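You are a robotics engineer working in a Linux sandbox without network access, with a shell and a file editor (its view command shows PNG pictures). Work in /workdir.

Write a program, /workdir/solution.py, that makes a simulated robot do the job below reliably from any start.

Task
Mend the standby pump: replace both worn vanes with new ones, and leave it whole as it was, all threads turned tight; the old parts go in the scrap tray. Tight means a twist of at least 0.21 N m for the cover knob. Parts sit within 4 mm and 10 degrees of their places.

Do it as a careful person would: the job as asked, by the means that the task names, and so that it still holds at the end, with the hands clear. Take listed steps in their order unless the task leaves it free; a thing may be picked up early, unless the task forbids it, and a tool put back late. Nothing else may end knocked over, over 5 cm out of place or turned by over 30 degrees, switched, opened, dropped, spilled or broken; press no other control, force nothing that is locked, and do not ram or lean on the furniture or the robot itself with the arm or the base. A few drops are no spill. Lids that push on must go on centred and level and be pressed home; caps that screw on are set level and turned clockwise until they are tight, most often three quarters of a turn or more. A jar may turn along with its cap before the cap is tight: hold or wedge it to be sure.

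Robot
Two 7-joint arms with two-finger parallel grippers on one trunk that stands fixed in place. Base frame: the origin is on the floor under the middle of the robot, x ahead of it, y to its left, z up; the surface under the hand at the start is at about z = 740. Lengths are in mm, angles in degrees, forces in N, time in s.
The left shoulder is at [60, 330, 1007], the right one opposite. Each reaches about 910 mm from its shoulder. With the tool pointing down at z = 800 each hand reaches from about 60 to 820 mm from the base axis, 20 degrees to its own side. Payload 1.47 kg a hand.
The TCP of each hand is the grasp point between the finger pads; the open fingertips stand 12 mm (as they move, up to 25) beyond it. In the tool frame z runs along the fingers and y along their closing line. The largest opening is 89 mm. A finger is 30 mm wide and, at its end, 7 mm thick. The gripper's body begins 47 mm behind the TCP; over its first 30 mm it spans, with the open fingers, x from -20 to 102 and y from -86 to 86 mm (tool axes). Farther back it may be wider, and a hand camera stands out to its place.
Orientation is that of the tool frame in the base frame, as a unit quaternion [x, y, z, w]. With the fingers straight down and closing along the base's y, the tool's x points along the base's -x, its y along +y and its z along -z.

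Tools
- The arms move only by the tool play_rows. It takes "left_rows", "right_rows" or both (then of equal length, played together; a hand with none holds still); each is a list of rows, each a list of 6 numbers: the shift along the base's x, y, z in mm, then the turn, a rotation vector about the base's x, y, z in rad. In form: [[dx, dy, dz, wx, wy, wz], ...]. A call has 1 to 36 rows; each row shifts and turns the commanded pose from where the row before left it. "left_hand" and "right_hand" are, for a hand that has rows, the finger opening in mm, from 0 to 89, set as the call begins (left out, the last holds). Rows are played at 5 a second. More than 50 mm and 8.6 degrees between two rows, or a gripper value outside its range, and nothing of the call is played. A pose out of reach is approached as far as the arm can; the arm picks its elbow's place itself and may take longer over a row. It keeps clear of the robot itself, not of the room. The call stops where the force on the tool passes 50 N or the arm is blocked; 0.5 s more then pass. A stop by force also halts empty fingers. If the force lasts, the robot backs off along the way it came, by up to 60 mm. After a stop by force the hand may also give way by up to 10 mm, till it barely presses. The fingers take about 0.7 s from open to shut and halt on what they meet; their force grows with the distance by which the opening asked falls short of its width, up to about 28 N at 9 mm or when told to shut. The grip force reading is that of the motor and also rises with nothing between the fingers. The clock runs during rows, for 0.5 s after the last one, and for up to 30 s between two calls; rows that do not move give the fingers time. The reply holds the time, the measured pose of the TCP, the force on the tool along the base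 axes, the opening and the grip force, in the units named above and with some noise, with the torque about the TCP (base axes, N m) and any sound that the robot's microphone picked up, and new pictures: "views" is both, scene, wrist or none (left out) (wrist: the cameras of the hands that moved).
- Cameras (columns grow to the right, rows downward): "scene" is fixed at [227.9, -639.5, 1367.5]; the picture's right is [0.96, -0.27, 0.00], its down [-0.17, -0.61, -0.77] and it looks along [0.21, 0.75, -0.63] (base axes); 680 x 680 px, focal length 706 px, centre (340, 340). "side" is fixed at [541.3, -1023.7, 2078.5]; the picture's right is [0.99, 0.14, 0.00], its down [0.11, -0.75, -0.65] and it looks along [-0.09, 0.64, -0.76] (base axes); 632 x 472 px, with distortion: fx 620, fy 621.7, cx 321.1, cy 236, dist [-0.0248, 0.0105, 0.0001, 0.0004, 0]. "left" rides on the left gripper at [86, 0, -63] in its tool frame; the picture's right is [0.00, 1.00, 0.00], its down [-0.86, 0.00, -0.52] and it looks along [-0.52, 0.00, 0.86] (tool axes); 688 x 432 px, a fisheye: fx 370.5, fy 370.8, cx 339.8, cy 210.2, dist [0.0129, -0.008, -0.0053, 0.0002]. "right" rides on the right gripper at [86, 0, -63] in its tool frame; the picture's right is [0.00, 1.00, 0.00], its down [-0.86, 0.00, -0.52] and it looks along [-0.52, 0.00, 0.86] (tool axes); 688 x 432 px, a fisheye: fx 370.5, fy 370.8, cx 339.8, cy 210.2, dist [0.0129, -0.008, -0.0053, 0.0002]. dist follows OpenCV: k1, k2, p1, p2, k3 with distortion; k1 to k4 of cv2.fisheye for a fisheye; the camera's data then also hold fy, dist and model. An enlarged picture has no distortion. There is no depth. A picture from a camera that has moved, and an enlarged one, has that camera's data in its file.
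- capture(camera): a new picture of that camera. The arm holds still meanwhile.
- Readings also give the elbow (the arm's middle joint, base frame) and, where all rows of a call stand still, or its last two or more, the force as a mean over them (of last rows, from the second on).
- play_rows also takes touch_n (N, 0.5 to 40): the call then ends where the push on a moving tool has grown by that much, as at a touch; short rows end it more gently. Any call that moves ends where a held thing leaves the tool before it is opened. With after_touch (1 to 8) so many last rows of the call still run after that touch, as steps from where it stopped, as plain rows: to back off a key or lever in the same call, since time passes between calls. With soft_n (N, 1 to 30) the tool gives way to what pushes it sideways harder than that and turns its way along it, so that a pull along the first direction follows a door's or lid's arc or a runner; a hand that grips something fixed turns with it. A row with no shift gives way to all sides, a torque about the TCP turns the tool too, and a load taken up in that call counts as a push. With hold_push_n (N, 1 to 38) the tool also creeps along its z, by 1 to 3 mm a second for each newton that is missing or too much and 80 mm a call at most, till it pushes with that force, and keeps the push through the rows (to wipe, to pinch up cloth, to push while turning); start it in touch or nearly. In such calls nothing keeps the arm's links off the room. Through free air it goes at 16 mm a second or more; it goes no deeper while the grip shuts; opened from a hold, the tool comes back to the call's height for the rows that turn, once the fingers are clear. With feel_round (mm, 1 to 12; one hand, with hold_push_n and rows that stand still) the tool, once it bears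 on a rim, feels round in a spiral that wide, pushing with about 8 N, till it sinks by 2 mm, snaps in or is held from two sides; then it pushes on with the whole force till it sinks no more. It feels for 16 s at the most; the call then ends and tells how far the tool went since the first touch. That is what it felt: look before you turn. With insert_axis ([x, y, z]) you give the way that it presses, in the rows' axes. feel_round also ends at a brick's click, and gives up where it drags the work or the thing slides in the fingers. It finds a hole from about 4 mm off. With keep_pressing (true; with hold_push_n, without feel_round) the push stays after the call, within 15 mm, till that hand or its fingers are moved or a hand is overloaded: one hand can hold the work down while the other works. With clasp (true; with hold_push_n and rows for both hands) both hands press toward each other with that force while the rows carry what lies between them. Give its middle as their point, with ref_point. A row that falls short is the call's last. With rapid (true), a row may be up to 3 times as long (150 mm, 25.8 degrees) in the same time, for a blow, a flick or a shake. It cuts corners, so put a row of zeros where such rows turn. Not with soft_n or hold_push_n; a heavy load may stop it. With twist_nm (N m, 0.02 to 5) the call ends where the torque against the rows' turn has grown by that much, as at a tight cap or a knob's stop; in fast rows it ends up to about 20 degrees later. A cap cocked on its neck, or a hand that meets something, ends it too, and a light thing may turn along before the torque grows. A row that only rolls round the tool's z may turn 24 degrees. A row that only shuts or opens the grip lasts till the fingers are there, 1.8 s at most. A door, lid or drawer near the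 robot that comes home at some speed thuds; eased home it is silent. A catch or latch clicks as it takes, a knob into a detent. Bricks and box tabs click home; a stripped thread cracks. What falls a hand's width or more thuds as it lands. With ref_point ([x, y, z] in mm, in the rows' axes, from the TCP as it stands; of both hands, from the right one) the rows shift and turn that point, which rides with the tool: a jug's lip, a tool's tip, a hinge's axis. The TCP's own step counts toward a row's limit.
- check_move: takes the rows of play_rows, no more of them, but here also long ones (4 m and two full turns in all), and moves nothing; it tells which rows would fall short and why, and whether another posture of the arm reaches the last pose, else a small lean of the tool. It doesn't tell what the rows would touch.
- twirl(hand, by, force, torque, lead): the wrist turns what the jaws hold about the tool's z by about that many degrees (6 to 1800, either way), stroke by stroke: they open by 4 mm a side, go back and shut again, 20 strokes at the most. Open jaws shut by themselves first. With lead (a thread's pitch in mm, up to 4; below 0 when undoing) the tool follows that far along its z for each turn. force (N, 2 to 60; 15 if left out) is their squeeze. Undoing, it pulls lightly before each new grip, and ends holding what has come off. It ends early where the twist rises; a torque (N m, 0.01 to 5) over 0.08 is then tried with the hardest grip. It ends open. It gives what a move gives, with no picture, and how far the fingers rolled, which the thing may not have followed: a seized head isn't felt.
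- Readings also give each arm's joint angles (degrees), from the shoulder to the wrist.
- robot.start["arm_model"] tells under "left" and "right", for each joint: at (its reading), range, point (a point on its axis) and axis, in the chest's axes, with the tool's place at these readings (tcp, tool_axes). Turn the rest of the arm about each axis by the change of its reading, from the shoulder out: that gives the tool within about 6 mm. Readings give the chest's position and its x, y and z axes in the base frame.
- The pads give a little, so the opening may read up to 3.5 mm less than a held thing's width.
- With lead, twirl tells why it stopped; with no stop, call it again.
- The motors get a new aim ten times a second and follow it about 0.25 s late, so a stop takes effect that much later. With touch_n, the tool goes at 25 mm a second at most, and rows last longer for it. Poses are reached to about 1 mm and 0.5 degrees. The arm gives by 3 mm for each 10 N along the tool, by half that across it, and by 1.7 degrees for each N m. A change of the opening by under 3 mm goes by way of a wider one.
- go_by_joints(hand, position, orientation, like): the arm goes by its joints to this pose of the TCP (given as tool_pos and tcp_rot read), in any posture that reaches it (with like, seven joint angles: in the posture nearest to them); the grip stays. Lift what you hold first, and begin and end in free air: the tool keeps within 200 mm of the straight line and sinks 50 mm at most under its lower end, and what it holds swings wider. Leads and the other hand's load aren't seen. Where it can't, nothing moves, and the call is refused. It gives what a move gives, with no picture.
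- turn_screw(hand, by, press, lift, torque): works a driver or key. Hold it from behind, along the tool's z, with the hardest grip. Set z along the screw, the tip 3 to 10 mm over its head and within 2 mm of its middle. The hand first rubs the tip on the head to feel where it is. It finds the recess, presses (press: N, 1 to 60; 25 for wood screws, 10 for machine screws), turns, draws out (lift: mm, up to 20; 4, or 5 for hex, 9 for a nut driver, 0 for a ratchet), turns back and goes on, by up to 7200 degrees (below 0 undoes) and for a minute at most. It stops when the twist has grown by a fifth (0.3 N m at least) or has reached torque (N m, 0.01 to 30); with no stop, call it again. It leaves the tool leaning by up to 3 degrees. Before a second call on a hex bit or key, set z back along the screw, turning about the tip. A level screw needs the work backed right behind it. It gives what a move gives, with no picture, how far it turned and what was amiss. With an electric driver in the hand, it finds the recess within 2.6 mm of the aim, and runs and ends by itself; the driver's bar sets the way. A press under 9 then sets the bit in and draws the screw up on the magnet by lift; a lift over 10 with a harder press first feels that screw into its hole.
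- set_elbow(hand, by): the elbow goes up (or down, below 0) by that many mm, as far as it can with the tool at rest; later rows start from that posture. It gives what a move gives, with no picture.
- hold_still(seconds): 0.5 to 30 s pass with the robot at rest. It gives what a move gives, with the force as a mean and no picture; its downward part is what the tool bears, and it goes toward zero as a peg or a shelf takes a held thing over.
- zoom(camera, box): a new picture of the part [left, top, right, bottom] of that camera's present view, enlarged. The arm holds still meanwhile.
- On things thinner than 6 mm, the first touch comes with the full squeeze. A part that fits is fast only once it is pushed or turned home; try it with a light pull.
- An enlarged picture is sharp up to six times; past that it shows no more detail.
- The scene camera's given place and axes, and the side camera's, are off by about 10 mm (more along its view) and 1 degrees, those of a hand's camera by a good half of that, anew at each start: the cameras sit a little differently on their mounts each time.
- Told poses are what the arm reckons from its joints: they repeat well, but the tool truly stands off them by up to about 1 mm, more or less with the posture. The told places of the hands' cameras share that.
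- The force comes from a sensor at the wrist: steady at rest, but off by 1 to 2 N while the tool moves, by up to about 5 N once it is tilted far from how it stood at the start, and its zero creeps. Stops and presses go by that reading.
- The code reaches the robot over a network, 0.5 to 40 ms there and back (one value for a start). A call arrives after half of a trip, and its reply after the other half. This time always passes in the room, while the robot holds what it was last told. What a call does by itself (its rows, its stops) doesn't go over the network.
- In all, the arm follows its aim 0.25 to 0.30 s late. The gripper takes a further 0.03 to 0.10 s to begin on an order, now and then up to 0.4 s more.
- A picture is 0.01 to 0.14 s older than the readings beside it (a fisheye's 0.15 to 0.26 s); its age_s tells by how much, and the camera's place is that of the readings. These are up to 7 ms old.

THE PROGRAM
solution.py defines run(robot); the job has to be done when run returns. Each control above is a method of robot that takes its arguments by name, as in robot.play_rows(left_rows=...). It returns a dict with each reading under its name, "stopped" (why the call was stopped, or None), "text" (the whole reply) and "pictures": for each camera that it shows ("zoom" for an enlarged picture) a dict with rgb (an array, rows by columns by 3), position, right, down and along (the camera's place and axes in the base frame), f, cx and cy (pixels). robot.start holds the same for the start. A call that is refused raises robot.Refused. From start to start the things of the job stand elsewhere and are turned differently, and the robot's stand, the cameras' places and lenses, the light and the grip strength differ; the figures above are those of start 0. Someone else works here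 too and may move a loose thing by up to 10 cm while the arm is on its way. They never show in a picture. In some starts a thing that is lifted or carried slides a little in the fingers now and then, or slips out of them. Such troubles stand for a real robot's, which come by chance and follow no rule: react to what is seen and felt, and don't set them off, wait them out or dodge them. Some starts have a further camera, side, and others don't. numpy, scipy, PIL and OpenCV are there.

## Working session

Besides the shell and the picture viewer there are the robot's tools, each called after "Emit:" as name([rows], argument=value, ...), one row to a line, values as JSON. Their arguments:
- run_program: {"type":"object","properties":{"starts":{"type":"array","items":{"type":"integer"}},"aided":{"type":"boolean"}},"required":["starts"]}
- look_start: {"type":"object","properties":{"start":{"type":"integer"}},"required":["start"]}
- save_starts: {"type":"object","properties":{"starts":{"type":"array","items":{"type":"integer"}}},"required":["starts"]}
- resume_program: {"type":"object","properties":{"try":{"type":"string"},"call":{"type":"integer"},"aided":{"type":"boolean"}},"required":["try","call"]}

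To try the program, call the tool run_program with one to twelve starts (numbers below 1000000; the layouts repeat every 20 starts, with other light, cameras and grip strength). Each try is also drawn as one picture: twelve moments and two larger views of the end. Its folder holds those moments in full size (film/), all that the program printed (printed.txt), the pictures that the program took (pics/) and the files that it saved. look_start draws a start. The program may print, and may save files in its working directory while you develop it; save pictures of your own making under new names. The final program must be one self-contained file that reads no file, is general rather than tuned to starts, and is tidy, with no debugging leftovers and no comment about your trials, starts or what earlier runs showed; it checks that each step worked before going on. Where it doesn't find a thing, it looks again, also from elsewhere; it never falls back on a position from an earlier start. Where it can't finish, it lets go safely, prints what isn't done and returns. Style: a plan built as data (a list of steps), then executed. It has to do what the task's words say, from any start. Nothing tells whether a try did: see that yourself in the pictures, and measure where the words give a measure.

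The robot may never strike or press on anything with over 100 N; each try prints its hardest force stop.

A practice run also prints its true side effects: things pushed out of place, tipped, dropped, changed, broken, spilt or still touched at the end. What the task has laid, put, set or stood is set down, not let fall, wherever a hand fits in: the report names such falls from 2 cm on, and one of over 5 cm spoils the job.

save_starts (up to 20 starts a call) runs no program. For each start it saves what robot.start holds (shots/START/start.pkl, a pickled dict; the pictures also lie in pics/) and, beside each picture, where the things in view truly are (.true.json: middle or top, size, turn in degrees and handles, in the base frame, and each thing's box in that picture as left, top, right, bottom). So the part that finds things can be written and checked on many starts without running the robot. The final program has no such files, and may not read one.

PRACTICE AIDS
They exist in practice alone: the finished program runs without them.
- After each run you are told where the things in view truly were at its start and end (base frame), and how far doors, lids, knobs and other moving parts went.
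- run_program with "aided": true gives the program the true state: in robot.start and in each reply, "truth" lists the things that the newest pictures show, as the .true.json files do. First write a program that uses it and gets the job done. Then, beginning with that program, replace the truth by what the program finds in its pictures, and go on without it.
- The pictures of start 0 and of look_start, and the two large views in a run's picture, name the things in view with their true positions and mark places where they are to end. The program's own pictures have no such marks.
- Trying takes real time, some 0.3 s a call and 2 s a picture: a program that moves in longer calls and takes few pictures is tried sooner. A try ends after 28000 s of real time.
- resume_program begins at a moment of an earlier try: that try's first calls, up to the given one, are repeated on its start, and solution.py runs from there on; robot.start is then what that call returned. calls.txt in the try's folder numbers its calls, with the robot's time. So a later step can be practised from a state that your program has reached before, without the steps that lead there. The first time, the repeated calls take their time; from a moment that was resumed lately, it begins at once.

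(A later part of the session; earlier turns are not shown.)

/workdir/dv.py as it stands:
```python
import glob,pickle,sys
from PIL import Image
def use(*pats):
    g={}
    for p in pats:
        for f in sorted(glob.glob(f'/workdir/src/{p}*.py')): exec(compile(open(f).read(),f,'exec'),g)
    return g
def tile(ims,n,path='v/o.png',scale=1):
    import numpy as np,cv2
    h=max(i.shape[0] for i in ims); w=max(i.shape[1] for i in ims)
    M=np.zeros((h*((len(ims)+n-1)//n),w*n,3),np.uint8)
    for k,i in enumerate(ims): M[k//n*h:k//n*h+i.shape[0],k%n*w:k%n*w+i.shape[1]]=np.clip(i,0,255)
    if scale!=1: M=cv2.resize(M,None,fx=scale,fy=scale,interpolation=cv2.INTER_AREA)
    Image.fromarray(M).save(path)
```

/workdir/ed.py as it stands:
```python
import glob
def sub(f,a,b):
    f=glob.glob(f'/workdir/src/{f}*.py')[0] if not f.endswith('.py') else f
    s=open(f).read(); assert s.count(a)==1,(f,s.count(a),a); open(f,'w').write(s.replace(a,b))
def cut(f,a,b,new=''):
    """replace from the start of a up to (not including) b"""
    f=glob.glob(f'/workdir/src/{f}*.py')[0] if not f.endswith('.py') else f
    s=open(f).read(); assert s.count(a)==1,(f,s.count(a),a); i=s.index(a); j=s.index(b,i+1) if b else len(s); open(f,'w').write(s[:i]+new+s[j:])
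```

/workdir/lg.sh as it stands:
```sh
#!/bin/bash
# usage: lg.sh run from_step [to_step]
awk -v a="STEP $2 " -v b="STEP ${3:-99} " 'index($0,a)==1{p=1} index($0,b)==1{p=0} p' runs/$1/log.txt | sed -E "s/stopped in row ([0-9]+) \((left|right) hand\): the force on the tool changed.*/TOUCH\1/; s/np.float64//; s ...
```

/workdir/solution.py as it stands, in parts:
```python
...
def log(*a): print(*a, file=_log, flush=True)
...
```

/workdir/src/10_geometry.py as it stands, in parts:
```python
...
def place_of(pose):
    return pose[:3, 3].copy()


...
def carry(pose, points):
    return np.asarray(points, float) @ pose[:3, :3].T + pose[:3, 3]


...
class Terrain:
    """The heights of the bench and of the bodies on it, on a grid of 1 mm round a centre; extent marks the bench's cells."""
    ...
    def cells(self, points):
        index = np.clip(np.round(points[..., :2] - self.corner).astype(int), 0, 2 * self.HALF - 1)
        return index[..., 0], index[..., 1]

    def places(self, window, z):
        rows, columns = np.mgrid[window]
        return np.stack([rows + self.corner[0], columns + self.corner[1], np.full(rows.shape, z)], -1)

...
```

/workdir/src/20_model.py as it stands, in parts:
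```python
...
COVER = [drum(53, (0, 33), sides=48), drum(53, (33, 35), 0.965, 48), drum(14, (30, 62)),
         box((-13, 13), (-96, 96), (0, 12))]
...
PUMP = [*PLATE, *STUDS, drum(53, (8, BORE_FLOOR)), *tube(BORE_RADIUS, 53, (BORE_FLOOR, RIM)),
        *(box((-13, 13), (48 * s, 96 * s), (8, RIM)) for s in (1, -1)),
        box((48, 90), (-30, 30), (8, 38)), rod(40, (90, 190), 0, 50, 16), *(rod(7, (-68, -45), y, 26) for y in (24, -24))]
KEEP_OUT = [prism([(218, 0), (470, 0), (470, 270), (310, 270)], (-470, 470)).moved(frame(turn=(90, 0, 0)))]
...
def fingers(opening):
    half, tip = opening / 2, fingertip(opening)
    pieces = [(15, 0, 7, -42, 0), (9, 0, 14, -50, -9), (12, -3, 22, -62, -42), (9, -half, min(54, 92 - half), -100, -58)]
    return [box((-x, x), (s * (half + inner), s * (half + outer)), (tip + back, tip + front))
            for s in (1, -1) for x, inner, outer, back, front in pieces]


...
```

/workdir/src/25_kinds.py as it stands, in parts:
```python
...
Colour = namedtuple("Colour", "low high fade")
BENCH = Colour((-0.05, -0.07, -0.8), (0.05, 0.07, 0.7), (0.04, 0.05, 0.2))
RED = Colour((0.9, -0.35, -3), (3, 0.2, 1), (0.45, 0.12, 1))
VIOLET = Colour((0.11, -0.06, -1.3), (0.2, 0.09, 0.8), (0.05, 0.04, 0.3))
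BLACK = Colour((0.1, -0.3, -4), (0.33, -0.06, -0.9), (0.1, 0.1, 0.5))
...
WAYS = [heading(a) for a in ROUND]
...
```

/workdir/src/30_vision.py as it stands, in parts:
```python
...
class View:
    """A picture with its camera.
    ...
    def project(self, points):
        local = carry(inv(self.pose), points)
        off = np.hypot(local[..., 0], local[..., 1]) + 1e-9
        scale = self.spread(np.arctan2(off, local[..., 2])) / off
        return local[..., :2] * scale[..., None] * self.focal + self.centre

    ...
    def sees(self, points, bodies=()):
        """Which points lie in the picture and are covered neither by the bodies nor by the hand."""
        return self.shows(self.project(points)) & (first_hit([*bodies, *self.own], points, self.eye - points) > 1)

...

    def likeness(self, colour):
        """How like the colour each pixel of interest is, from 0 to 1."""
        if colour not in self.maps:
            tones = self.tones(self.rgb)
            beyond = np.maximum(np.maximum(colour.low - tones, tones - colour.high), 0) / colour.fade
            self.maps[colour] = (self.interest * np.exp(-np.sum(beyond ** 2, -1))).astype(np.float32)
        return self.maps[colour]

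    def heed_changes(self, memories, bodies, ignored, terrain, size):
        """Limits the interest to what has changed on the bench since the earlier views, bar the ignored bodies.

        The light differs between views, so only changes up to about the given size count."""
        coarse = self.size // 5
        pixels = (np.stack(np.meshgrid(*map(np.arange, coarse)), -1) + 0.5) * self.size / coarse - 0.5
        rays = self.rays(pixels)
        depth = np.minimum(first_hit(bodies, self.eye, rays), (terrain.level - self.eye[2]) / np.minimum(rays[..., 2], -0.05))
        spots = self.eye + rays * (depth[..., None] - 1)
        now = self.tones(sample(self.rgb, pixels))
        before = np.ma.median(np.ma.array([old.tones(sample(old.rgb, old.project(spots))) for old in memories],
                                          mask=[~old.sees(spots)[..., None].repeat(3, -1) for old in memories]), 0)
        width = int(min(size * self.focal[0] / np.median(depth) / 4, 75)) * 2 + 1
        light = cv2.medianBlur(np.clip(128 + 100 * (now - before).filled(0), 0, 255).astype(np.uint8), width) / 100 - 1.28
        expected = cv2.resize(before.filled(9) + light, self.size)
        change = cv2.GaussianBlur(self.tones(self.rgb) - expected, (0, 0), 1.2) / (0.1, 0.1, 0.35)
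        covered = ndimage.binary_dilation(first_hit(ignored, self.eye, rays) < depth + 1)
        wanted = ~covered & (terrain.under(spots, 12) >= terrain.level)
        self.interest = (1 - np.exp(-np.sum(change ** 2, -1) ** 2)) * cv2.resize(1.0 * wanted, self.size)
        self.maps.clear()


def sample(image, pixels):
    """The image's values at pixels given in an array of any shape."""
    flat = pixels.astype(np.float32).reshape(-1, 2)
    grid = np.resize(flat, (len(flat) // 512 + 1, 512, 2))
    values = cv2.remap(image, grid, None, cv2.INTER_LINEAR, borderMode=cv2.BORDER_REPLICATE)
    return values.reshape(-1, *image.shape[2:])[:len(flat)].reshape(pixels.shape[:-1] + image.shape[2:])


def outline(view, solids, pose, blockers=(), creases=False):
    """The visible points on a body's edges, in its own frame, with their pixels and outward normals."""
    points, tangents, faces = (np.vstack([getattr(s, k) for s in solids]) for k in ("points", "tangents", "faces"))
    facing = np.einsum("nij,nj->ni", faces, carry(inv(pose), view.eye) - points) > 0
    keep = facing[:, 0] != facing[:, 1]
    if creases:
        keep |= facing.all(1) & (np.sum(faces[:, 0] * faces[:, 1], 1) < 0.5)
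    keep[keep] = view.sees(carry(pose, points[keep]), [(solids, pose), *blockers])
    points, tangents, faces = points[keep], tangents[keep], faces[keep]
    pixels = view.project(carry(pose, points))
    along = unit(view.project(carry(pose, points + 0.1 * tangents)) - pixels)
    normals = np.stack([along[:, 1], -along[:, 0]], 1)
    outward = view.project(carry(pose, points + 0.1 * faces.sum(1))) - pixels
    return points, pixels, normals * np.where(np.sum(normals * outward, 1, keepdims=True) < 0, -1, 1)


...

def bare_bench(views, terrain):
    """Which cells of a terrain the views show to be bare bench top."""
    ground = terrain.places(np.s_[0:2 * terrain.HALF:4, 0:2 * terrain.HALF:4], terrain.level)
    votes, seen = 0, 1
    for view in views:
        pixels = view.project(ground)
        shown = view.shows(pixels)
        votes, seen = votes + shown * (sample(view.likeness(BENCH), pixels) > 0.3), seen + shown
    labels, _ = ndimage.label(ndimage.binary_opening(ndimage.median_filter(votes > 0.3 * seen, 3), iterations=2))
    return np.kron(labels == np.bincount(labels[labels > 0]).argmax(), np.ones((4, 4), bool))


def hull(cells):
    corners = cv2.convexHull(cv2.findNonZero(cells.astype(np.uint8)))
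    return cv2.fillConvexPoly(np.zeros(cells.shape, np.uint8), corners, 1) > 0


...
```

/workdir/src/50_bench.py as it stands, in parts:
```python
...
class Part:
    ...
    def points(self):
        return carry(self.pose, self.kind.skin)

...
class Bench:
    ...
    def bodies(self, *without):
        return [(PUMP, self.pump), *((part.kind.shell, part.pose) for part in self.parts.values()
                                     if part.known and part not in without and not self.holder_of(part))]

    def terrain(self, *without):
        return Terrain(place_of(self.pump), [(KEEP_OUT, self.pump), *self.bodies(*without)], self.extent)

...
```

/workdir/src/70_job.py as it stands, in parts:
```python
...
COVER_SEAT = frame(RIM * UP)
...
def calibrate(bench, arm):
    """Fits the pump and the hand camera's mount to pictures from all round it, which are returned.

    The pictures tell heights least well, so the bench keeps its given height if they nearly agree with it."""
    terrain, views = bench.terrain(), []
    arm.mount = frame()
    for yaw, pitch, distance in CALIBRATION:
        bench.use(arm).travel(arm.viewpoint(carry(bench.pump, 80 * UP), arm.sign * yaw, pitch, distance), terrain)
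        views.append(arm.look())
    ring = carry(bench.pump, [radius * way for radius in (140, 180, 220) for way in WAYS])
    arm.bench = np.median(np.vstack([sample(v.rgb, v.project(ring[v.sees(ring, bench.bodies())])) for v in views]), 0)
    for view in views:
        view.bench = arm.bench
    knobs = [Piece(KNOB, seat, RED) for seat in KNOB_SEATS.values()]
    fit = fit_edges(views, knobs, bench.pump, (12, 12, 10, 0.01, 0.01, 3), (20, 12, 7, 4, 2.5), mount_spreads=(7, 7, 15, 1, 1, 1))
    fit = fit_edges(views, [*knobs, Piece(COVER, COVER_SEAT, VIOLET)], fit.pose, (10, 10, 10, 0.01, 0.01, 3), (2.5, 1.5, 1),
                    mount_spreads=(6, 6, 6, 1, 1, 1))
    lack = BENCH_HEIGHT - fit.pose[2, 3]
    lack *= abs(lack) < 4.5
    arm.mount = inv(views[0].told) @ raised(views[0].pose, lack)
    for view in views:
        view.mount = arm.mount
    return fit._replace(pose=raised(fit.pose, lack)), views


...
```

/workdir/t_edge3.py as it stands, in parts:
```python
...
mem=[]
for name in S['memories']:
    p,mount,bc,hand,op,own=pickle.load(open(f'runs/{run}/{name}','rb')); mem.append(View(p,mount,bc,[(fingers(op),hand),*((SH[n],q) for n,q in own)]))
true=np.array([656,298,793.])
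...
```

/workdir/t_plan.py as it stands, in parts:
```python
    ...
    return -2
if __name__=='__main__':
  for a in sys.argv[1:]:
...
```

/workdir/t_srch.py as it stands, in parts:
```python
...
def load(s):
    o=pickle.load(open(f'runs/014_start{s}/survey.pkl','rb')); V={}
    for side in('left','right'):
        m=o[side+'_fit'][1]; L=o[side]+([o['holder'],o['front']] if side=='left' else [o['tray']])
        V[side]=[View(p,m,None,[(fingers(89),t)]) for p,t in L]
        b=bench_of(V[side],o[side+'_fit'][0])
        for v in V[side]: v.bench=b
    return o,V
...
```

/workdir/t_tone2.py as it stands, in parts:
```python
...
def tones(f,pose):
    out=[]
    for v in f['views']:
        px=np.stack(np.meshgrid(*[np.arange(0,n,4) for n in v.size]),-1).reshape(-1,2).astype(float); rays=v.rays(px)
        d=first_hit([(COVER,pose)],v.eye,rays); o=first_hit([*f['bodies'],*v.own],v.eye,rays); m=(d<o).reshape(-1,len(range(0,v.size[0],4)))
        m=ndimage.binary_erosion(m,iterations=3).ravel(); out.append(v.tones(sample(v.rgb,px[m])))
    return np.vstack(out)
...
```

```bash
cd /workdir && W=200 ./lg.sh 030_start412 8 | head -42 | grep -v check_move
```

```text
STEP 8 set the cover aside call 116 real 1261s
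 plan_move cover 2x4 -> left w28 o43 c0 pick [470.2 109.3 856. 179.7 0. 0] place [362. 349. 806. 149.7 0. 0.]
 #119 t539.1 24 r [279.8 -470.3 1039.8 -89.8 0 0.2] F[-0.2 0.1 1.] op47.2 J[-13 -45 -14 141 -10 84 -112] 
 #120 t544.6 24 l [470.5 108.5 892.2 179.5 0. 0.1] F[-0.3 -0.2 0.3] op43.2 J[35 5 -7 124 1 51 27] {'left_hand': 43} 
 refit [25] COVER_KIND sup 0.61 at [470.1 110. 821.3] tilt 0.3 yaw -0.1 | err [0.1 0 0.3] true tilt 0 yaw -90.0
 #122 t545.9 3 l [470.7 110.6 892.3 180.1 -0.5 0.2] F[-0.3 0.3 0.4] op43.2 
 #123 t548.9 12 l [470.2 110.8 855.9 180.1 -0.5 0.2] F[-0.4 0.1 0.4] op43.2 J[35 8 -7 127 2 45 27] {'touch_n': 3} 
 #124 t550.6 4 l [470.1 110.9 856. 180.1 -0.3 0.2] F[-0.3 -0.2 0.2] op28.0 {'left_hand': 0} 
 #125 t553.8 13 l [470.3 110.9 906.8 180.1 -0.5 0.2] F[-0.4 -0.2 -4.3] op28.0 J[34 3 -7 124 1 53 27] {'touch_n': 12} 
 #126 t557.5 15 l [440.4 177.7 906.1 171.7 -0.5 0.] F[-0.3 0.1 -4.2] op28.0 J[31 -7 -9 135 -1 52 14] {'touch_n': 12} 
 DELIBERATE DROP cover at [440.5 176.7 871.4] tilt 0.4 yaw -8.4 | err [0.5 -1.3 0.4] true tilt 0 yaw -98.0
 #127 t558.9 4 l [436.1 186.9 906. 170.7 -0.4 -0.2] F[-0.3 0. 0.4] op39.5 {'left_hand': 40} heard: thud, thud
 #128 t560.6 4 l [436.1 186.8 906. 170.4 -0.4 -0.2] F[-0.3 0. 0.4] op0.0 {'left_hand': 0} heard: thud, thud
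TROUBLE the cover slipped out of the left hand (real 1309s)
 #130 t564.7 16 l [438.8 208.3 891.2 264.9 -8.1 0.7] F[-0.2 0.1 0.4] op0.0 J[21 -9 -6 140 10 47 93] 
 #133 t569.2 19 l [455.7 174.5 891.1 149.8 4. 6.9] F[-0.3 -0.1 0.2] op0.0 J[25 3 -3 125 -1 60 -8] 
 #136 t573.6 19 l [418.3 174.4 891.2 35.2 4.4 -6.7] F[-0.2 0.1 0.1] op0.0 J[36 -12 -10 144 -13 44 -109] 
 polish [26] COVER_KIND sup 0.07 at [436.4 185.7 869.5] tilt 0.0 yaw -12.1 | err [141.4 3.7 97.5] true tilt 145 yaw -89.0
 polish [27] COVER_KIND sup 0.05 at [470.9 106.5 817.6] tilt 0.0 yaw 2.2 | err [175.9 -75.5 45.6] true tilt 145 yaw -89.0
 polish [28] COVER_KIND sup 0.68 at [295. 181.3 772.] tilt 145.6 yaw -2.4 | err [0 -0.7 0] true tilt 145 yaw -89.0
 polish [29] COVER_KIND sup 0.68 at [294.9 181.4 772.] tilt 145.6 yaw -2.5 | err [-0.1 -0.6 0] true tilt 145 yaw -89.0
 polish [30] COVER_KIND sup 0.16 at [601.2 62.7 853.9] tilt 139.1 yaw 106.0 | err [306.2 -119.3 81.9] true tilt 145 yaw -89.0
 polish [31] COVER_KIND sup 0.13 at [607.2 32.3 873.1] tilt 139.7 yaw -32.7 | err [312.2 -149.7 101.1] true tilt 145 yaw -89.0
 polish [32] COVER_KIND sup 0.18 at [680.8 197.9 856.3] tilt 147.1 yaw -153.4 | err [385.8 15.9 84.3] true tilt 145 yaw -89.0
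 polish [33] COVER_KIND sup 0.23 at [629.2 186.9 875.8] tilt 125.1 yaw -83.8 | err [334.2 4.9 103.8] true tilt 145 yaw -89.0
 #139 t585.5 9 l [249.1 149.3 949.8 35. 4.5 -6.6] F[-0.3 0.2 0.2] op0.0 J[47 -44 3 157 -6 66 -94] 
 #142 t589.9 19 l [344.1 152.7 949.7 149.9 3.9 7.1] F[-0.3 -0.1 0.4] op0.0 J[18 -19 13 137 4 70 -2] 
 #145 t594.4 19 l [301.7 237.9 949.9 264.9 -8.3 0.5] F[-0.3 0. 0.1] op0.0 J[-5 -47 17 157 22 70 83] 
 polish [34] COVER_KIND sup 0.72 at [295.2 180.7 772.7] tilt 145.7 yaw -4.9 | err [0.2 -1.3 0.7] true tilt 145 yaw -89.0
 plan_move cover 2x4 -> NONE
 #147 t600.3 14 l [279.7 470.5 1115.4 264.7 -0.1 0.2] F[-0.4 -0.3 0.3] op0.0 J[-19 -41 -8 127 -5 94 59] 
 plan_move cover 2x4 -> NONE
 plan_move cover 1129x588 -> left w35 o50 c300 pick [333.6 189.6 816. 103.4 -12.6 54.2] place [326.5 397.2 809.2 51. -45.1 -41.3]
 #150 t615.8 36 l [362.4 197.3 834.6 103.4 -12.7 54.2] F[0.1 0. 0.6] op49.5 J[11 27 -1 112 19 94 -76] {'left_hand': 50} 
 #151 t616.8 2 l [362.1 197.5 834.8 103.4 -12.7 54.2] F[0.1 0.1 0.2] op49.5 {'left_hand': 50} 
 refit [35] COVER_KIND sup 0.49 at [296.4 180.8 772.7] tilt 144.7 yaw 174.4 | err [1.4 -1.2 0.7] true tilt 145 yaw -89.0
 #153 t618.0 3 l [363.1 195.9 837.6 102.7 -12.2 53.3] F[-0.2 0. 0.3] op49.5 
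 #154 t621.0 12 l [334.3 189.8 816.9 102.3 -11.9 53.4] F[0. -0.1 0.4] op49.5 J[14 25 -3 119 20 89 -77] {'touch_n': 3} 
 #155 t622.5 4 l [334.1 189.9 817. 102.3 -11.9 53.4] F[0. 0. 0.3] op34.8 {'left_hand': 0} 
 #156 t624.1 5 l [334.3 190. 828.5 102.2 -12. 53.4] F[0.1 -0.1 -4.3] op34.8 {'touch_n': 12} 
 #157 t632.1 36 l [329.2 337.6 859.5 66.4 -35.3 -13.4] F[0.2 0.5 -4.3] op34.8 J[0 -32 -30 168 31 48 -162] {'touch_n': 12} 
 #158 t637.2 23 l [326.8 398. 836.6 50.8 -44.7 -41.1] F[0. 0.7 -4.2] op34.8 J[17 -66 -101 170 -23 37 -176] {'touch_n': 12} the left forearm leant on something, up to 14 N
```

View /workdir/runs/030_start412/film.png

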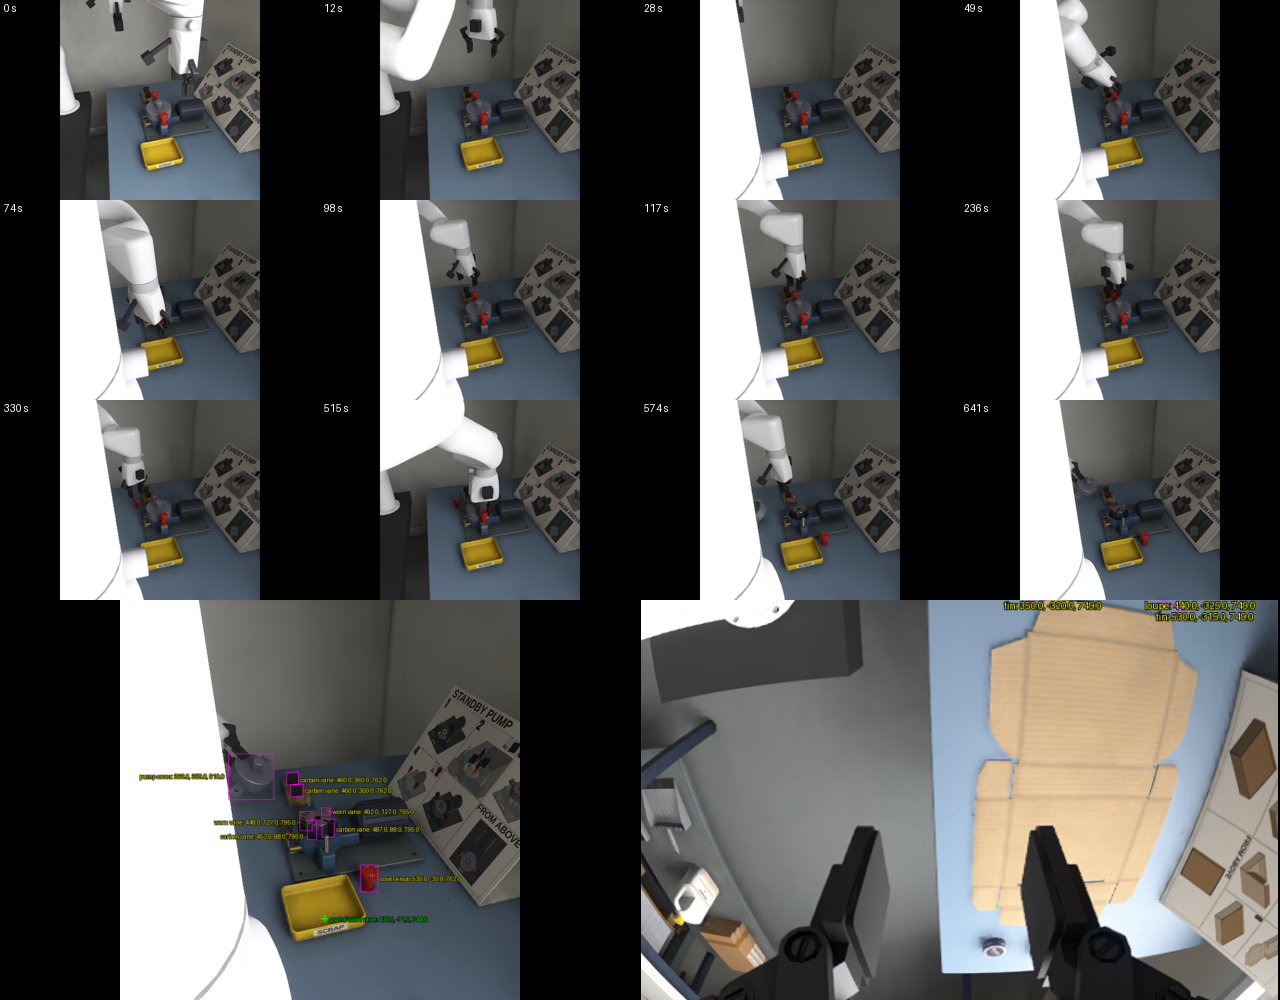

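```bash
cd /workdir && grep -h "plan_move cover" runs/030*/log.txt runs/029*/log.txt | grep " 2x" | grep -v NONE | awk '{print $3,$5,$(NF-6),$(NF-5),$(NF-4),$(NF-3)}' | head -0; for r in runs/030*; do echo $r $(grep -A3 "STEP 8" $r/log.txt | grep -m1 "plan_move cover" | cut -c1-170); done; cat > t_bare2.py <<'E'
from dv import *
G=use('00','10','2','30','40','50','60','70'); globals().update(G)
ims=[]
for r in sys.argv[1:]:
    S=pickle.load(open(f'runs/{r}/state8.pkl','rb')); T=Terrain(place_of(S['pump']),[(KEEP_OUT,S['pump']),(PUMP,S['pump'])]+[(G[k].shell,p) for n,k,s,p,kn,f,m in S['parts'] if p is not None])
    im=np.zeros((960,960,3),np.uint8); im[hull(S['bare'])]=(60,60,60); im[S['bare']]=(0,160,0); im[T.heights>741]=(200,200,255)
    ims.append(cv2.resize(im[::-1,::-1],(480,480),interpolation=cv2.INTER_NEAREST)[90:390])
tile(ims,3)
E
python3 t_bare2.py 030_start412 029_start312 030_start414 030_start402 030_start417 030_start400 029_start313 029_start319 029_start306
```

```text
runs/030_start400 plan_move cover 2x6 -> left w28 o43 c0 pick [420.8 9.3 856. 180.8 -0. -0. ] place [541. 253. 806. 180.8 -0. 0. ] (1.7s)
runs/030_start402 plan_move cover 2x10 -> left w28 o43 c0 pick [420.1 9.3 856. 179.9 -0. -0. ] place [544. 249. 806. 179.9 0. 0. ] (1.7s)
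runs/030_start403 plan_move cover 2x12 -> left w28 o43 c0 pick [419.3 10.8 856. 180.8 0. 0. ] place [539. 251. 806. 180.8 -0. 0. ] (1.5s)
runs/030_start405 plan_move cover 2x8 -> left w28 o43 c0 pick [419.6 10.4 856. 180.4 0. -0. ] place [544. 250. 806. 180.4 -0. 0. ] (1.4s)
runs/030_start408 plan_move cover 2x8 -> left w28 o43 c0 pick [419.6 10.9 856. 180.3 0. -0. ] place [544. 251. 806. 180.3 -0. 0. ] (1.1s)
runs/030_start409 plan_move cover 2x12 -> left w28 o43 c0 pick [419.6 9.9 856. 179.8 0. -0. ] place [544. 250. 806. 179.8 0. 0. ] (1.0s)
runs/030_start410 plan_move cover 2x10 -> left w28 o43 c0 pick [419.2 9.5 856. 179.7 -0. 0. ] place [547. 249. 806. 179.7 0. 0. ] (1.5s)
runs/030_start412 plan_move cover 2x4 -> left w28 o43 c0 pick [470.2 109.3 856. 179.7 0. -0. ] place [362. 349. 806. 149.7 0. 0. ] (1.1s)
runs/030_start414
runs/030_start415 plan_move cover 2x8 -> left w28 o43 c0 pick [421.3 10.1 856. 180. 0. -0. ] place [545. 250. 806. 180. 0. 0.] (4.4s)
runs/030_start417 plan_move cover 2x8 -> left w28 o43 c0 pick [420.7 11.2 856. 179.9 0. -0. ] place [545. 251. 806. 179.9 0. 0. ] (1.6s)
runs/030_start418 plan_move cover 2x12 -> left w28 o43 c0 pick [420.2 9.8 856. 180.3 -0. -0. ] place [544. 250. 806. 180.3 -0. 0. ] (3.2s)Traceback (most recent call last):
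  File "/workdir/t_bare2.py", line 5, in <module>
    S=pickle.load(open(f'runs/{r}/state8.pkl','rb')); T=Terrain(place_of(S['pump']),[(KEEP_OUT,S['pump']),(PUMP,S['pump'])]+[(G[k].shell,p) for n,k,s,p,kn,f,m in S['parts'] if p is not None])
                  ~~~~^^^^^^^^^^^^^^^^^^^^^^^^^^^^^
FileNotFoundError: [Errno 2] No such file or directory: 'runs/030_start414/state8.pkl'
```

View /workdir/v/o.png

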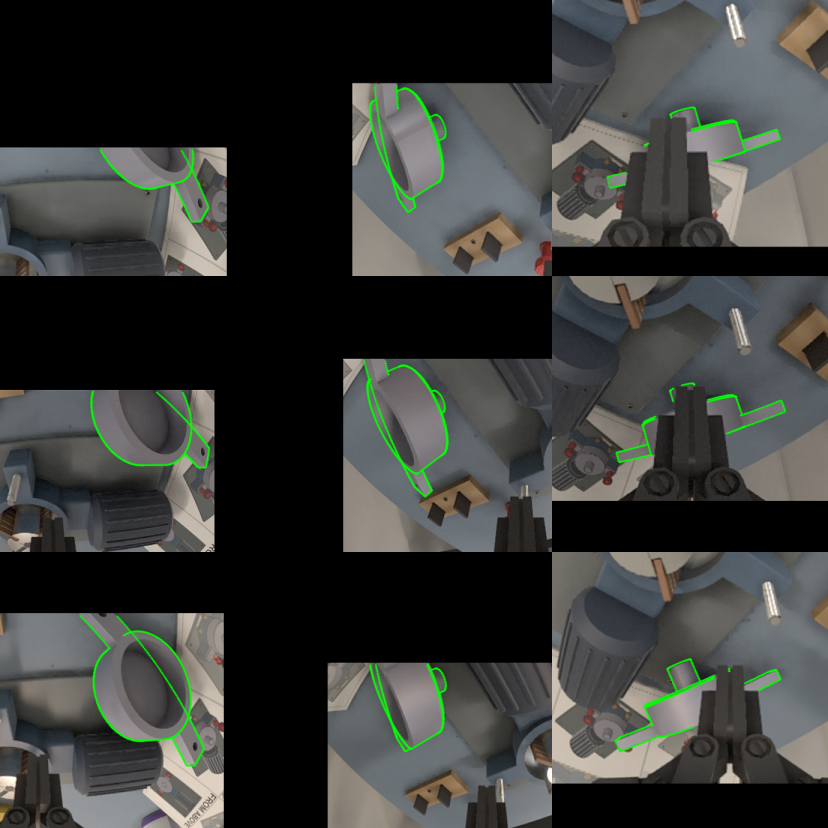

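```bash
cd /workdir && python3 t_bare2.py 030_start412 029_start312 030_start405 030_start402 030_start417 030_start400 029_start313 029_start319 029_start306
```

```text
(no output)
```

View /workdir/v/o.png

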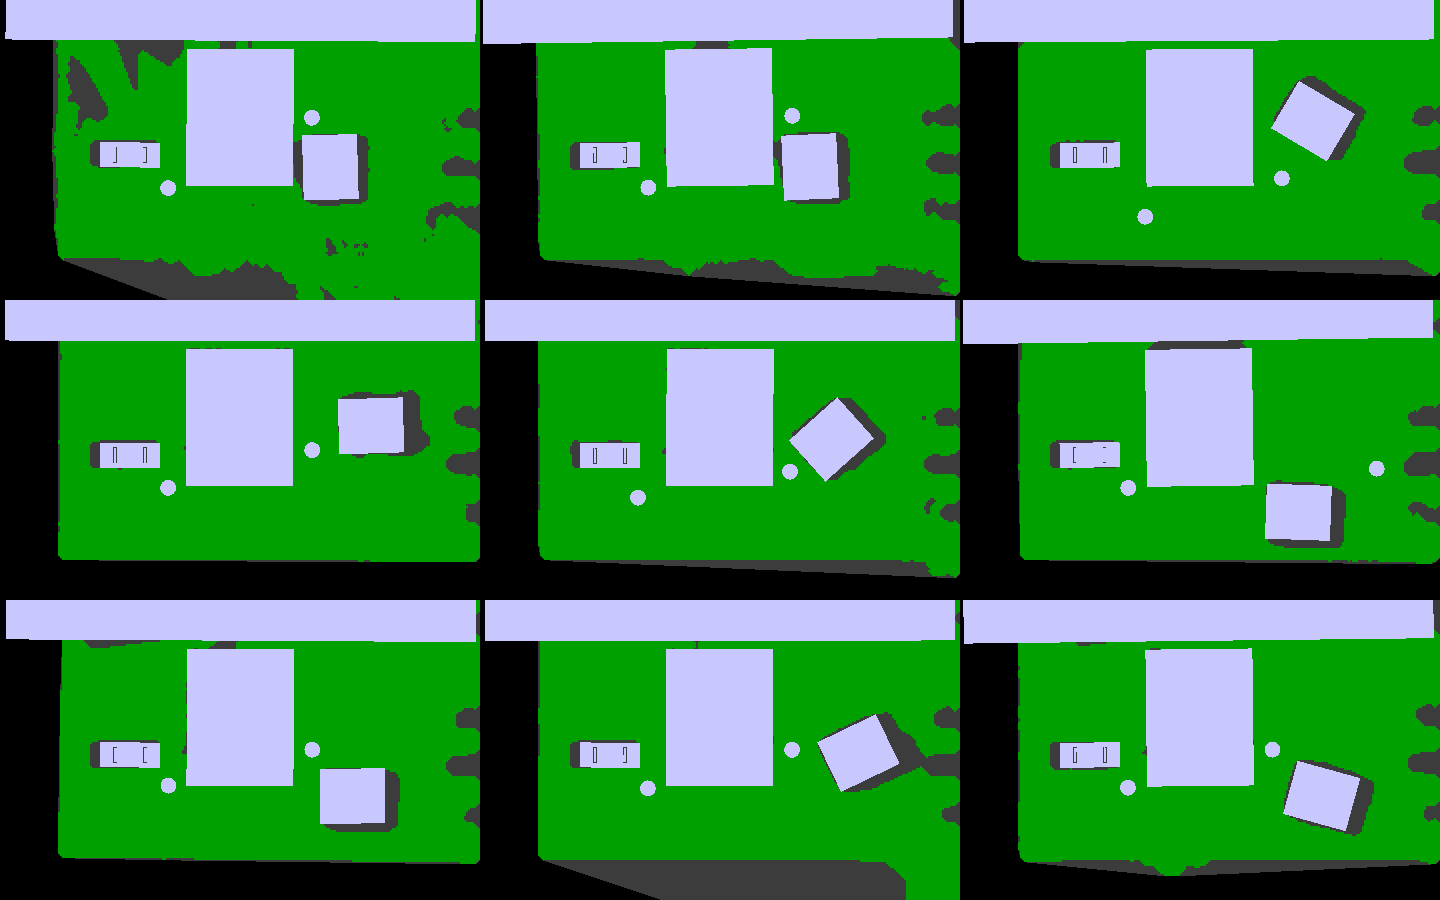

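```bash
cd /workdir && cat > t_bare3.py <<'E'
from dv import *
G=use('00','10','2','30','40','50','60','70'); globals().update(G)
np.set_printoptions(precision=2,suppress=True,linewidth=200)
SH={'PUMP':PUMP,**{n:v.shell for n,v in G.items() if isinstance(v,Kind)}}
def mems(run):
    S=pickle.load(open(f'runs/{run}/state4.pkl','rb')); mem=[]
    for name in S['memories'][:12]:
        p,mount,bc,hand,op,own=pickle.load(open(f'runs/{run}/{name}','rb')); mem.append(View(p,mount,bc,[(fingers(op),hand)]))
    return S,mem
if __name__=='__main__':
  ims=[]
  for run in sys.argv[1:]:
    S,mem=mems(run); T=Terrain(place_of(S['pump']),[])
    ground=T.places(np.s_[0:960:4,0:960:4],T.level)
    tn=np.ma.array([v.tones(sample(v.rgb,v.project(ground))) for v in mem],mask=[~v.sees(ground,[(PUMP,S['pump'])])[...,None].repeat(3,-1) for v in mem])
    med=np.ma.median(tn,0).filled(1); cnt=tn.count(0)[...,0]; mad=np.ma.median(abs(tn-med),0).filled(1)
    for im in (128+med*(1000,1000,0)*0.8+[0,0,0], 128+med[...,2:]*(100,100,100), mad*(3000,3000,600), cnt[...,None]*(20,20,20)):
        ims.append(cv2.resize(np.clip(im,0,255).astype(np.uint8)[::-1,::-1],(360,360),interpolation=cv2.INTER_NEAREST)[70:320])
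    for q in [(160,220),(80,300),(180,160),(-260,-200),(-300,-300),(-150,0),(100,-200)]:
        r,c=T.cells(carry(S['pump'],(*q,0))); print(run[-3:],q,med[r//4,c//4],mad[r//4,c//4],cnt[r//4,c//4])
  tile(ims,4)
E
python3 t_bare3.py 030_start412 029_start319 029_start312 030_start402
```

```text
412 (160, 220) [-0.08  0.12 -0.28] [0.01 0.   0.07] 6
412 (80, 300) [-0.08  0.12 -0.28] [0.01 0.01 0.09] 6
412 (180, 160) [-0.08  0.12 -0.28] [0.   0.   0.07] 6
412 (-260, -200) [ 0.06  0.01 -0.78] [0.01 0.02 0.2 ] 6
412 (-300, -300) [ 0.08  0.03 -0.77] [0.   0.   0.17] 2
412 (-150, 0) [-0.06  0.13  0.15] [0.02 0.   0.11] 10
412 (100, -200) [0.   0.08 0.42] [0.02 0.   0.08] 8
319 (160, 220) [-0.04  0.02 -0.06] [0.01 0.   0.03] 6
319 (80, 300) [-0.04  0.02 -0.1 ] [0.   0.   0.04] 6
319 (180, 160) [-0.04  0.01 -0.06] [0.01 0.   0.04] 6
319 (-260, -200) [ 0.14 -0.12 -0.7 ] [0.01 0.01 0.14] 6
319 (-300, -300) [ 0.13 -0.1  -0.26] [0.01 0.02 0.05] 7
319 (-150, 0) [-0.    0.    0.18] [0.01 0.01 0.07] 10
319 (100, -200) [-0.02 -0.    0.05] [0.01 0.01 0.03] 8
312 (160, 220) [-0.05  0.1  -0.17] [0.   0.01 0.01] 6
312 (80, 300) [-0.03  0.1  -0.21] [0.01 0.02 0.02] 7
312 (180, 160) [-0.04  0.1  -0.16] [0.   0.   0.03] 6
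312 (-260, -200) [ 0.08  0.05 -1.18] [0.01 0.02 0.12] 6
312 (-300, -300) [ 0.08  0.05 -1.13] [0.01 0.02 0.01] 6
312 (-150, 0) [-0.01  0.11  0.06] [0.01 0.01 0.03] 10
312 (100, -200) [0.   0.11 0.21] [0.02 0.01 0.06] 9
402 (160, 220) [-0.03  0.01 -0.08] [0.01 0.   0.04] 6
402 (80, 300) [-0.03  0.02 -0.14] [0.01 0.01 0.03] 5
402 (180, 160) [-0.03  0.01 -0.05] [0.01 0.01 0.08] 6
402 (-260, -200) [ 0.13 -0.1  -0.43] [0.01 0.01 0.09] 6
402 (-300, -300) [ 0.14 -0.09 -0.42] [0.02 0.02 0.05] 7
402 (-150, 0) [-0.    0.    0.08] [0.01 0.01 0.04] 10
402 (100, -200) [ 0.05 -0.07 -0.56] [0.02 0.03 0.08] 8
```

View /workdir/v/o.png

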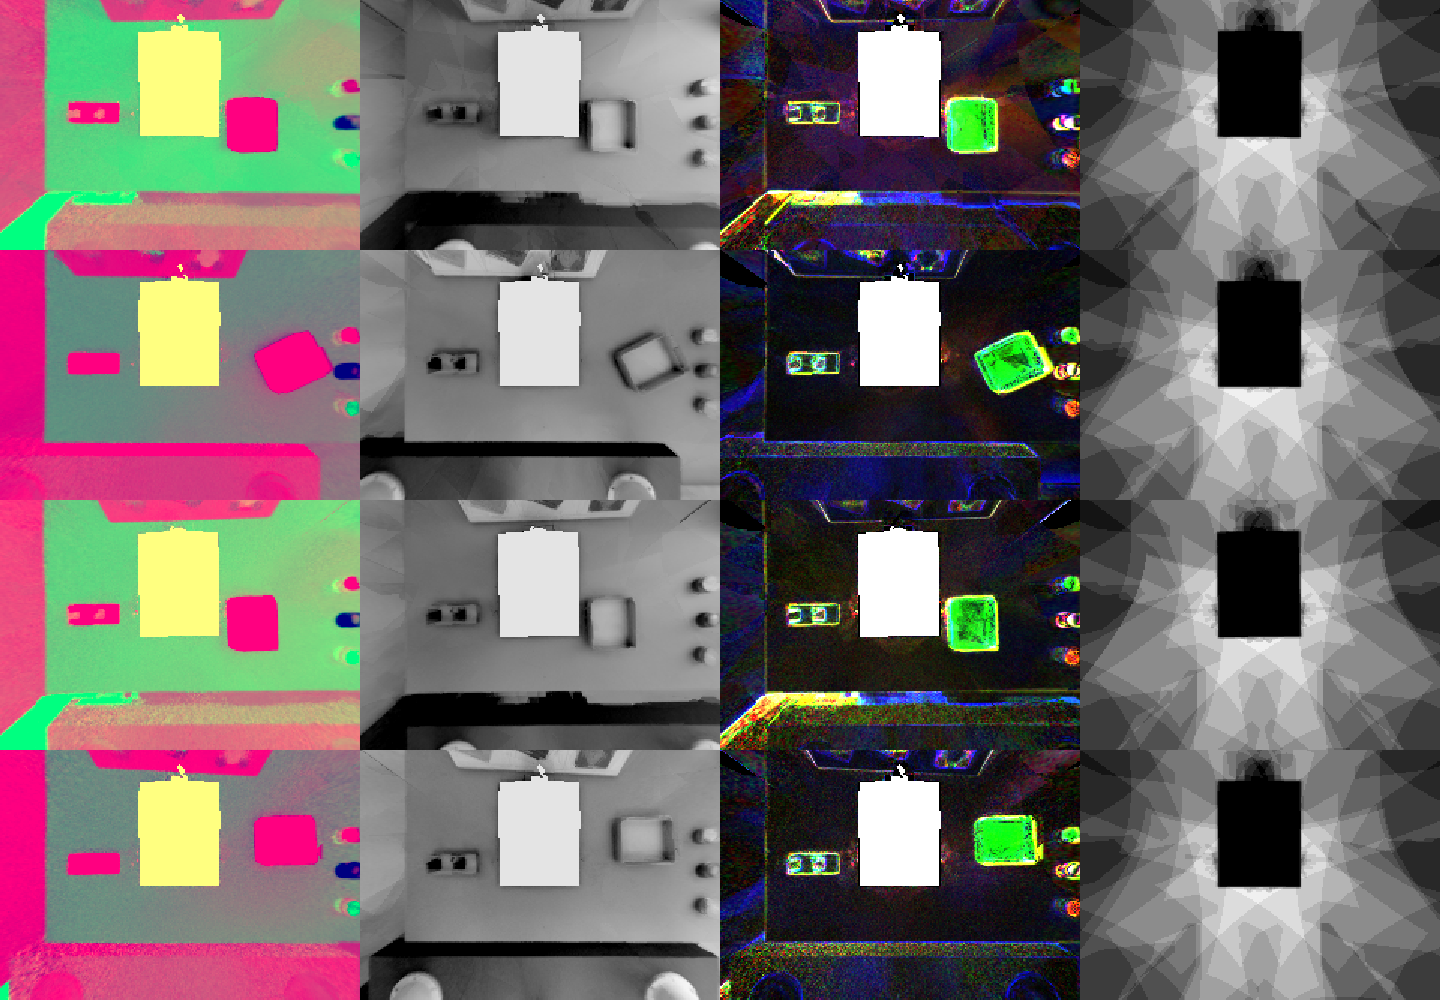

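```bash
cd /workdir && python3 - <<'E'
from ed import *
sub('25','VIOLET = Colour((0.11, -0.06, -1.3), (0.2, 0.09, 0.8), (0.05, 0.04, 0.3))','VIOLET = Colour((0.125, -0.06, -1.3), (0.2, 0.04, 0.8), (0.05, 0.04, 0.3))')
sub('30','''    def likeness(self, colour):
        """How like the colour each pixel of interest is, from 0 to 1."""
        if colour not in self.maps:
            tones = self.tones(self.rgb)
            beyond = np.maximum(np.maximum(colour.low - tones, tones - colour.high), 0) / colour.fade
            self.maps[colour] = (self.interest * np.exp(-np.sum(beyond ** 2, -1))).astype(np.float32)
''','''    def likeness(self, colour):
        """How like the colour each pixel of interest is, from 0 to 1."""
        if colour not in self.maps:
            self.maps[colour] = (self.interest * resemblance(self.tones(self.rgb), colour)).astype(np.float32)
''')
sub('30','''        before = np.ma.median(np.ma.array([old.tones(sample(old.rgb, old.project(spots))) for old in memories],
                                          mask=[~old.sees(spots)[..., None].repeat(3, -1) for old in memories]), 0)
''','''        before = tones_at(memories, spots)
''')
sub('30','''def outline(view,''','''def resemblance(tones, colour):
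    beyond = np.maximum(np.maximum(colour.low - tones, tones - colour.high), 0) / colour.fade
    return np.exp(-np.sum(beyond ** 2, -1))


def tones_at(views, points):
    """The median tones of points in the views that see them; masked where none does."""
    return np.ma.median(np.ma.array([view.tones(sample(view.rgb, view.project(points))) for view in views],
                                    mask=[~view.sees(points)[..., None].repeat(3, -1) for view in views]), 0)


def main_colour(views, points, bodies):
    """The colour that most of the points have. Hue and brightness are taken apart, since shadows change only the one."""
    logs = np.log(np.vstack([sample(view.rgb, view.project(points[view.sees(points, bodies)])) for view in views]) + 2)
    green = logs[:, 1:2]
    return np.exp(np.median(logs - green, 0) + np.median(green)) - 2


def outline(view,''')
cut('30','def bare_bench(','def hull(','''def bare_bench(views, terrain):
    """Which cells of a terrain the views show to be bare bench top: one stretch of its colour, with no edge across it."""
    ground = terrain.places(np.s_[0:2 * terrain.HALF:4, 0:2 * terrain.HALF:4], terrain.level)
    tones = tones_at(views, ground).filled(9)
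    steps = norm(ndimage.morphological_gradient(ndimage.median_filter(tones, (3, 3, 1)), (2, 2, 1)) / (0.05, 0.06, 0.2), axis=-1)
    labels, _ = ndimage.label(ndimage.binary_opening((resemblance(tones, BENCH) > 0.3) & (steps < 1), iterations=2))
    return np.kron(labels == np.bincount(labels[labels > 0]).argmax(), np.ones((4, 4), bool))


''')
sub('70','''    arm.bench = np.median(np.vstack([sample(v.rgb, v.project(ring[v.sees(ring, bench.bodies())])) for v in views]), 0)
''','''    arm.bench = main_colour(views, ring, bench.bodies())
''')
E
cat > t_bare4.py <<'E'
from t_bare3 import *
ims=[]
for run in sys.argv[1:]:
    S,mem=mems(run); pump=S['pump']; B=[(PUMP,pump),(COVER,pump@COVER_SEAT)]; T=Terrain(place_of(pump),B)
    ring=carry(pump,[r*w for r in (140,180,220) for w in WAYS]); d=[]
    for vs in (mem[:6],mem[6:]):
        c=main_colour(vs,ring,B); d.append(vs[0].tones(c))
        for v in vs: v.bench=c
    bare=bare_bench(mem,T); print(run[-3:],*d,end=' | ')
    im=np.zeros((960,960,3),np.uint8); im[hull(bare)]=(60,60,60); im[bare]=(0,160,0); im[T.heights>741]//=2; im[T.heights>741]+=np.uint8([100,0,100])
    im=cv2.resize(im[::-1,::-1],(240,240),interpolation=cv2.INTER_NEAREST)[20:210].copy(); cv2.putText(im,run[-3:],(2,185),0,.5,(255,255,255)); ims.append(im)
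tile(ims,6)
E
python3 t_bare4.py $(ls -d runs/030* runs/029* runs/028* | cut -d/ -f2)
```

```text
200 [-0.01  0.02  0.  ] [-0.02  0.02  0.  ] | 201 [-0.01  0.   -0.01] [-0.01  0.02  0.  ] | 203 [-0.02  0.01 -0.  ] [-0.02  0.01  0.  ] | 205 [-0.    0.01 -0.01] [-0.02  0.02 -0.  ] | 206 [-0.  0. -0.] [-0.02  0.01  0.01] | 207 [-0.01 -0.    0.01] [-0.02  0.01  0.  ] | 211 [-0.02  0.04 -0.01] [-0.01  0.05 -0.02] | 212 [-0.01  0.03  0.  ] [-0.01  0.04  0.  ] | 213 [-0.03  0.02 -0.  ] [-0.02  0.03  0.  ] | 214 [-0.01  0.    0.  ] [-0.01  0.01  0.02] | 216 [-0.    0.01  0.  ] [-0.01 -0.    0.01] | 219 [-0.01  0.   -0.02] [-0.01  0.01 -0.02] | 300 [-0.01  0.02 -0.01] [-0.02  0.02 -0.02] | 301 [-0.01  0.01  0.  ] [-0.    0.01  0.  ] | 302 [-0.    0.    0.01] [-0.02  0.02 -0.01] | 304 [-0.01  0.01 -0.01] [-0.02  0.02  0.02] | 306 [ 0.  0. -0.] [-0.01  0.01 -0.  ] | 307 [-0.02 -0.01 -0.  ] [-0.01 -0.    0.01] | 311 [-0.01  0.08 -0.03] [-0.04  0.1  -0.  ] | 312 [-0.    0.09 -0.01] [-0.03  0.11 -0.  ] | 313 [-0.01  0.02 -0.  ] [-0.03  0.03 -0.01] | 314 [-0.    0.01 -0.01] [-0.    0.01 -0.03] | 316 [-0.02 -0.   -0.01] [-0.01 -0.01  0.  ] | 319 [-0.01 -0.   -0.01] [-0.01  0.01  0.  ] | 400 [-0.  0.  0.] [0.   0.   0.01] | 402 [-0.  0. -0.] [-0.    0.01 -0.  ] | 403 [-0.02  0.01  0.  ] [-0.02  0.01  0.  ] | 405 [-0.03  0.02  0.01] [-0.02  0.02 -0.  ] | 408 [-0.    0.03 -0.  ] [-0.05  0.06  0.01] | 409 [-0.01 -0.   -0.  ] [-0.01  0.01 -0.01] | 410 [-0.02 -0.01 -0.  ] [-0.01  0.01 -0.01] | 412 [-0.04  0.1   0.01] [-0.08  0.12  0.01] | 414 [-0.02  0.01  0.  ] [-0.01  0.01 -0.01] | 415 [-0.01  0.02 -0.01] [-0.    0.06 -0.  ] | 417 [-0.02  0.04 -0.01] [-0.02  0.09  0.02] | 418 [-0.  0.  0.] [-0.01 -0.01  0.02] | 
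```

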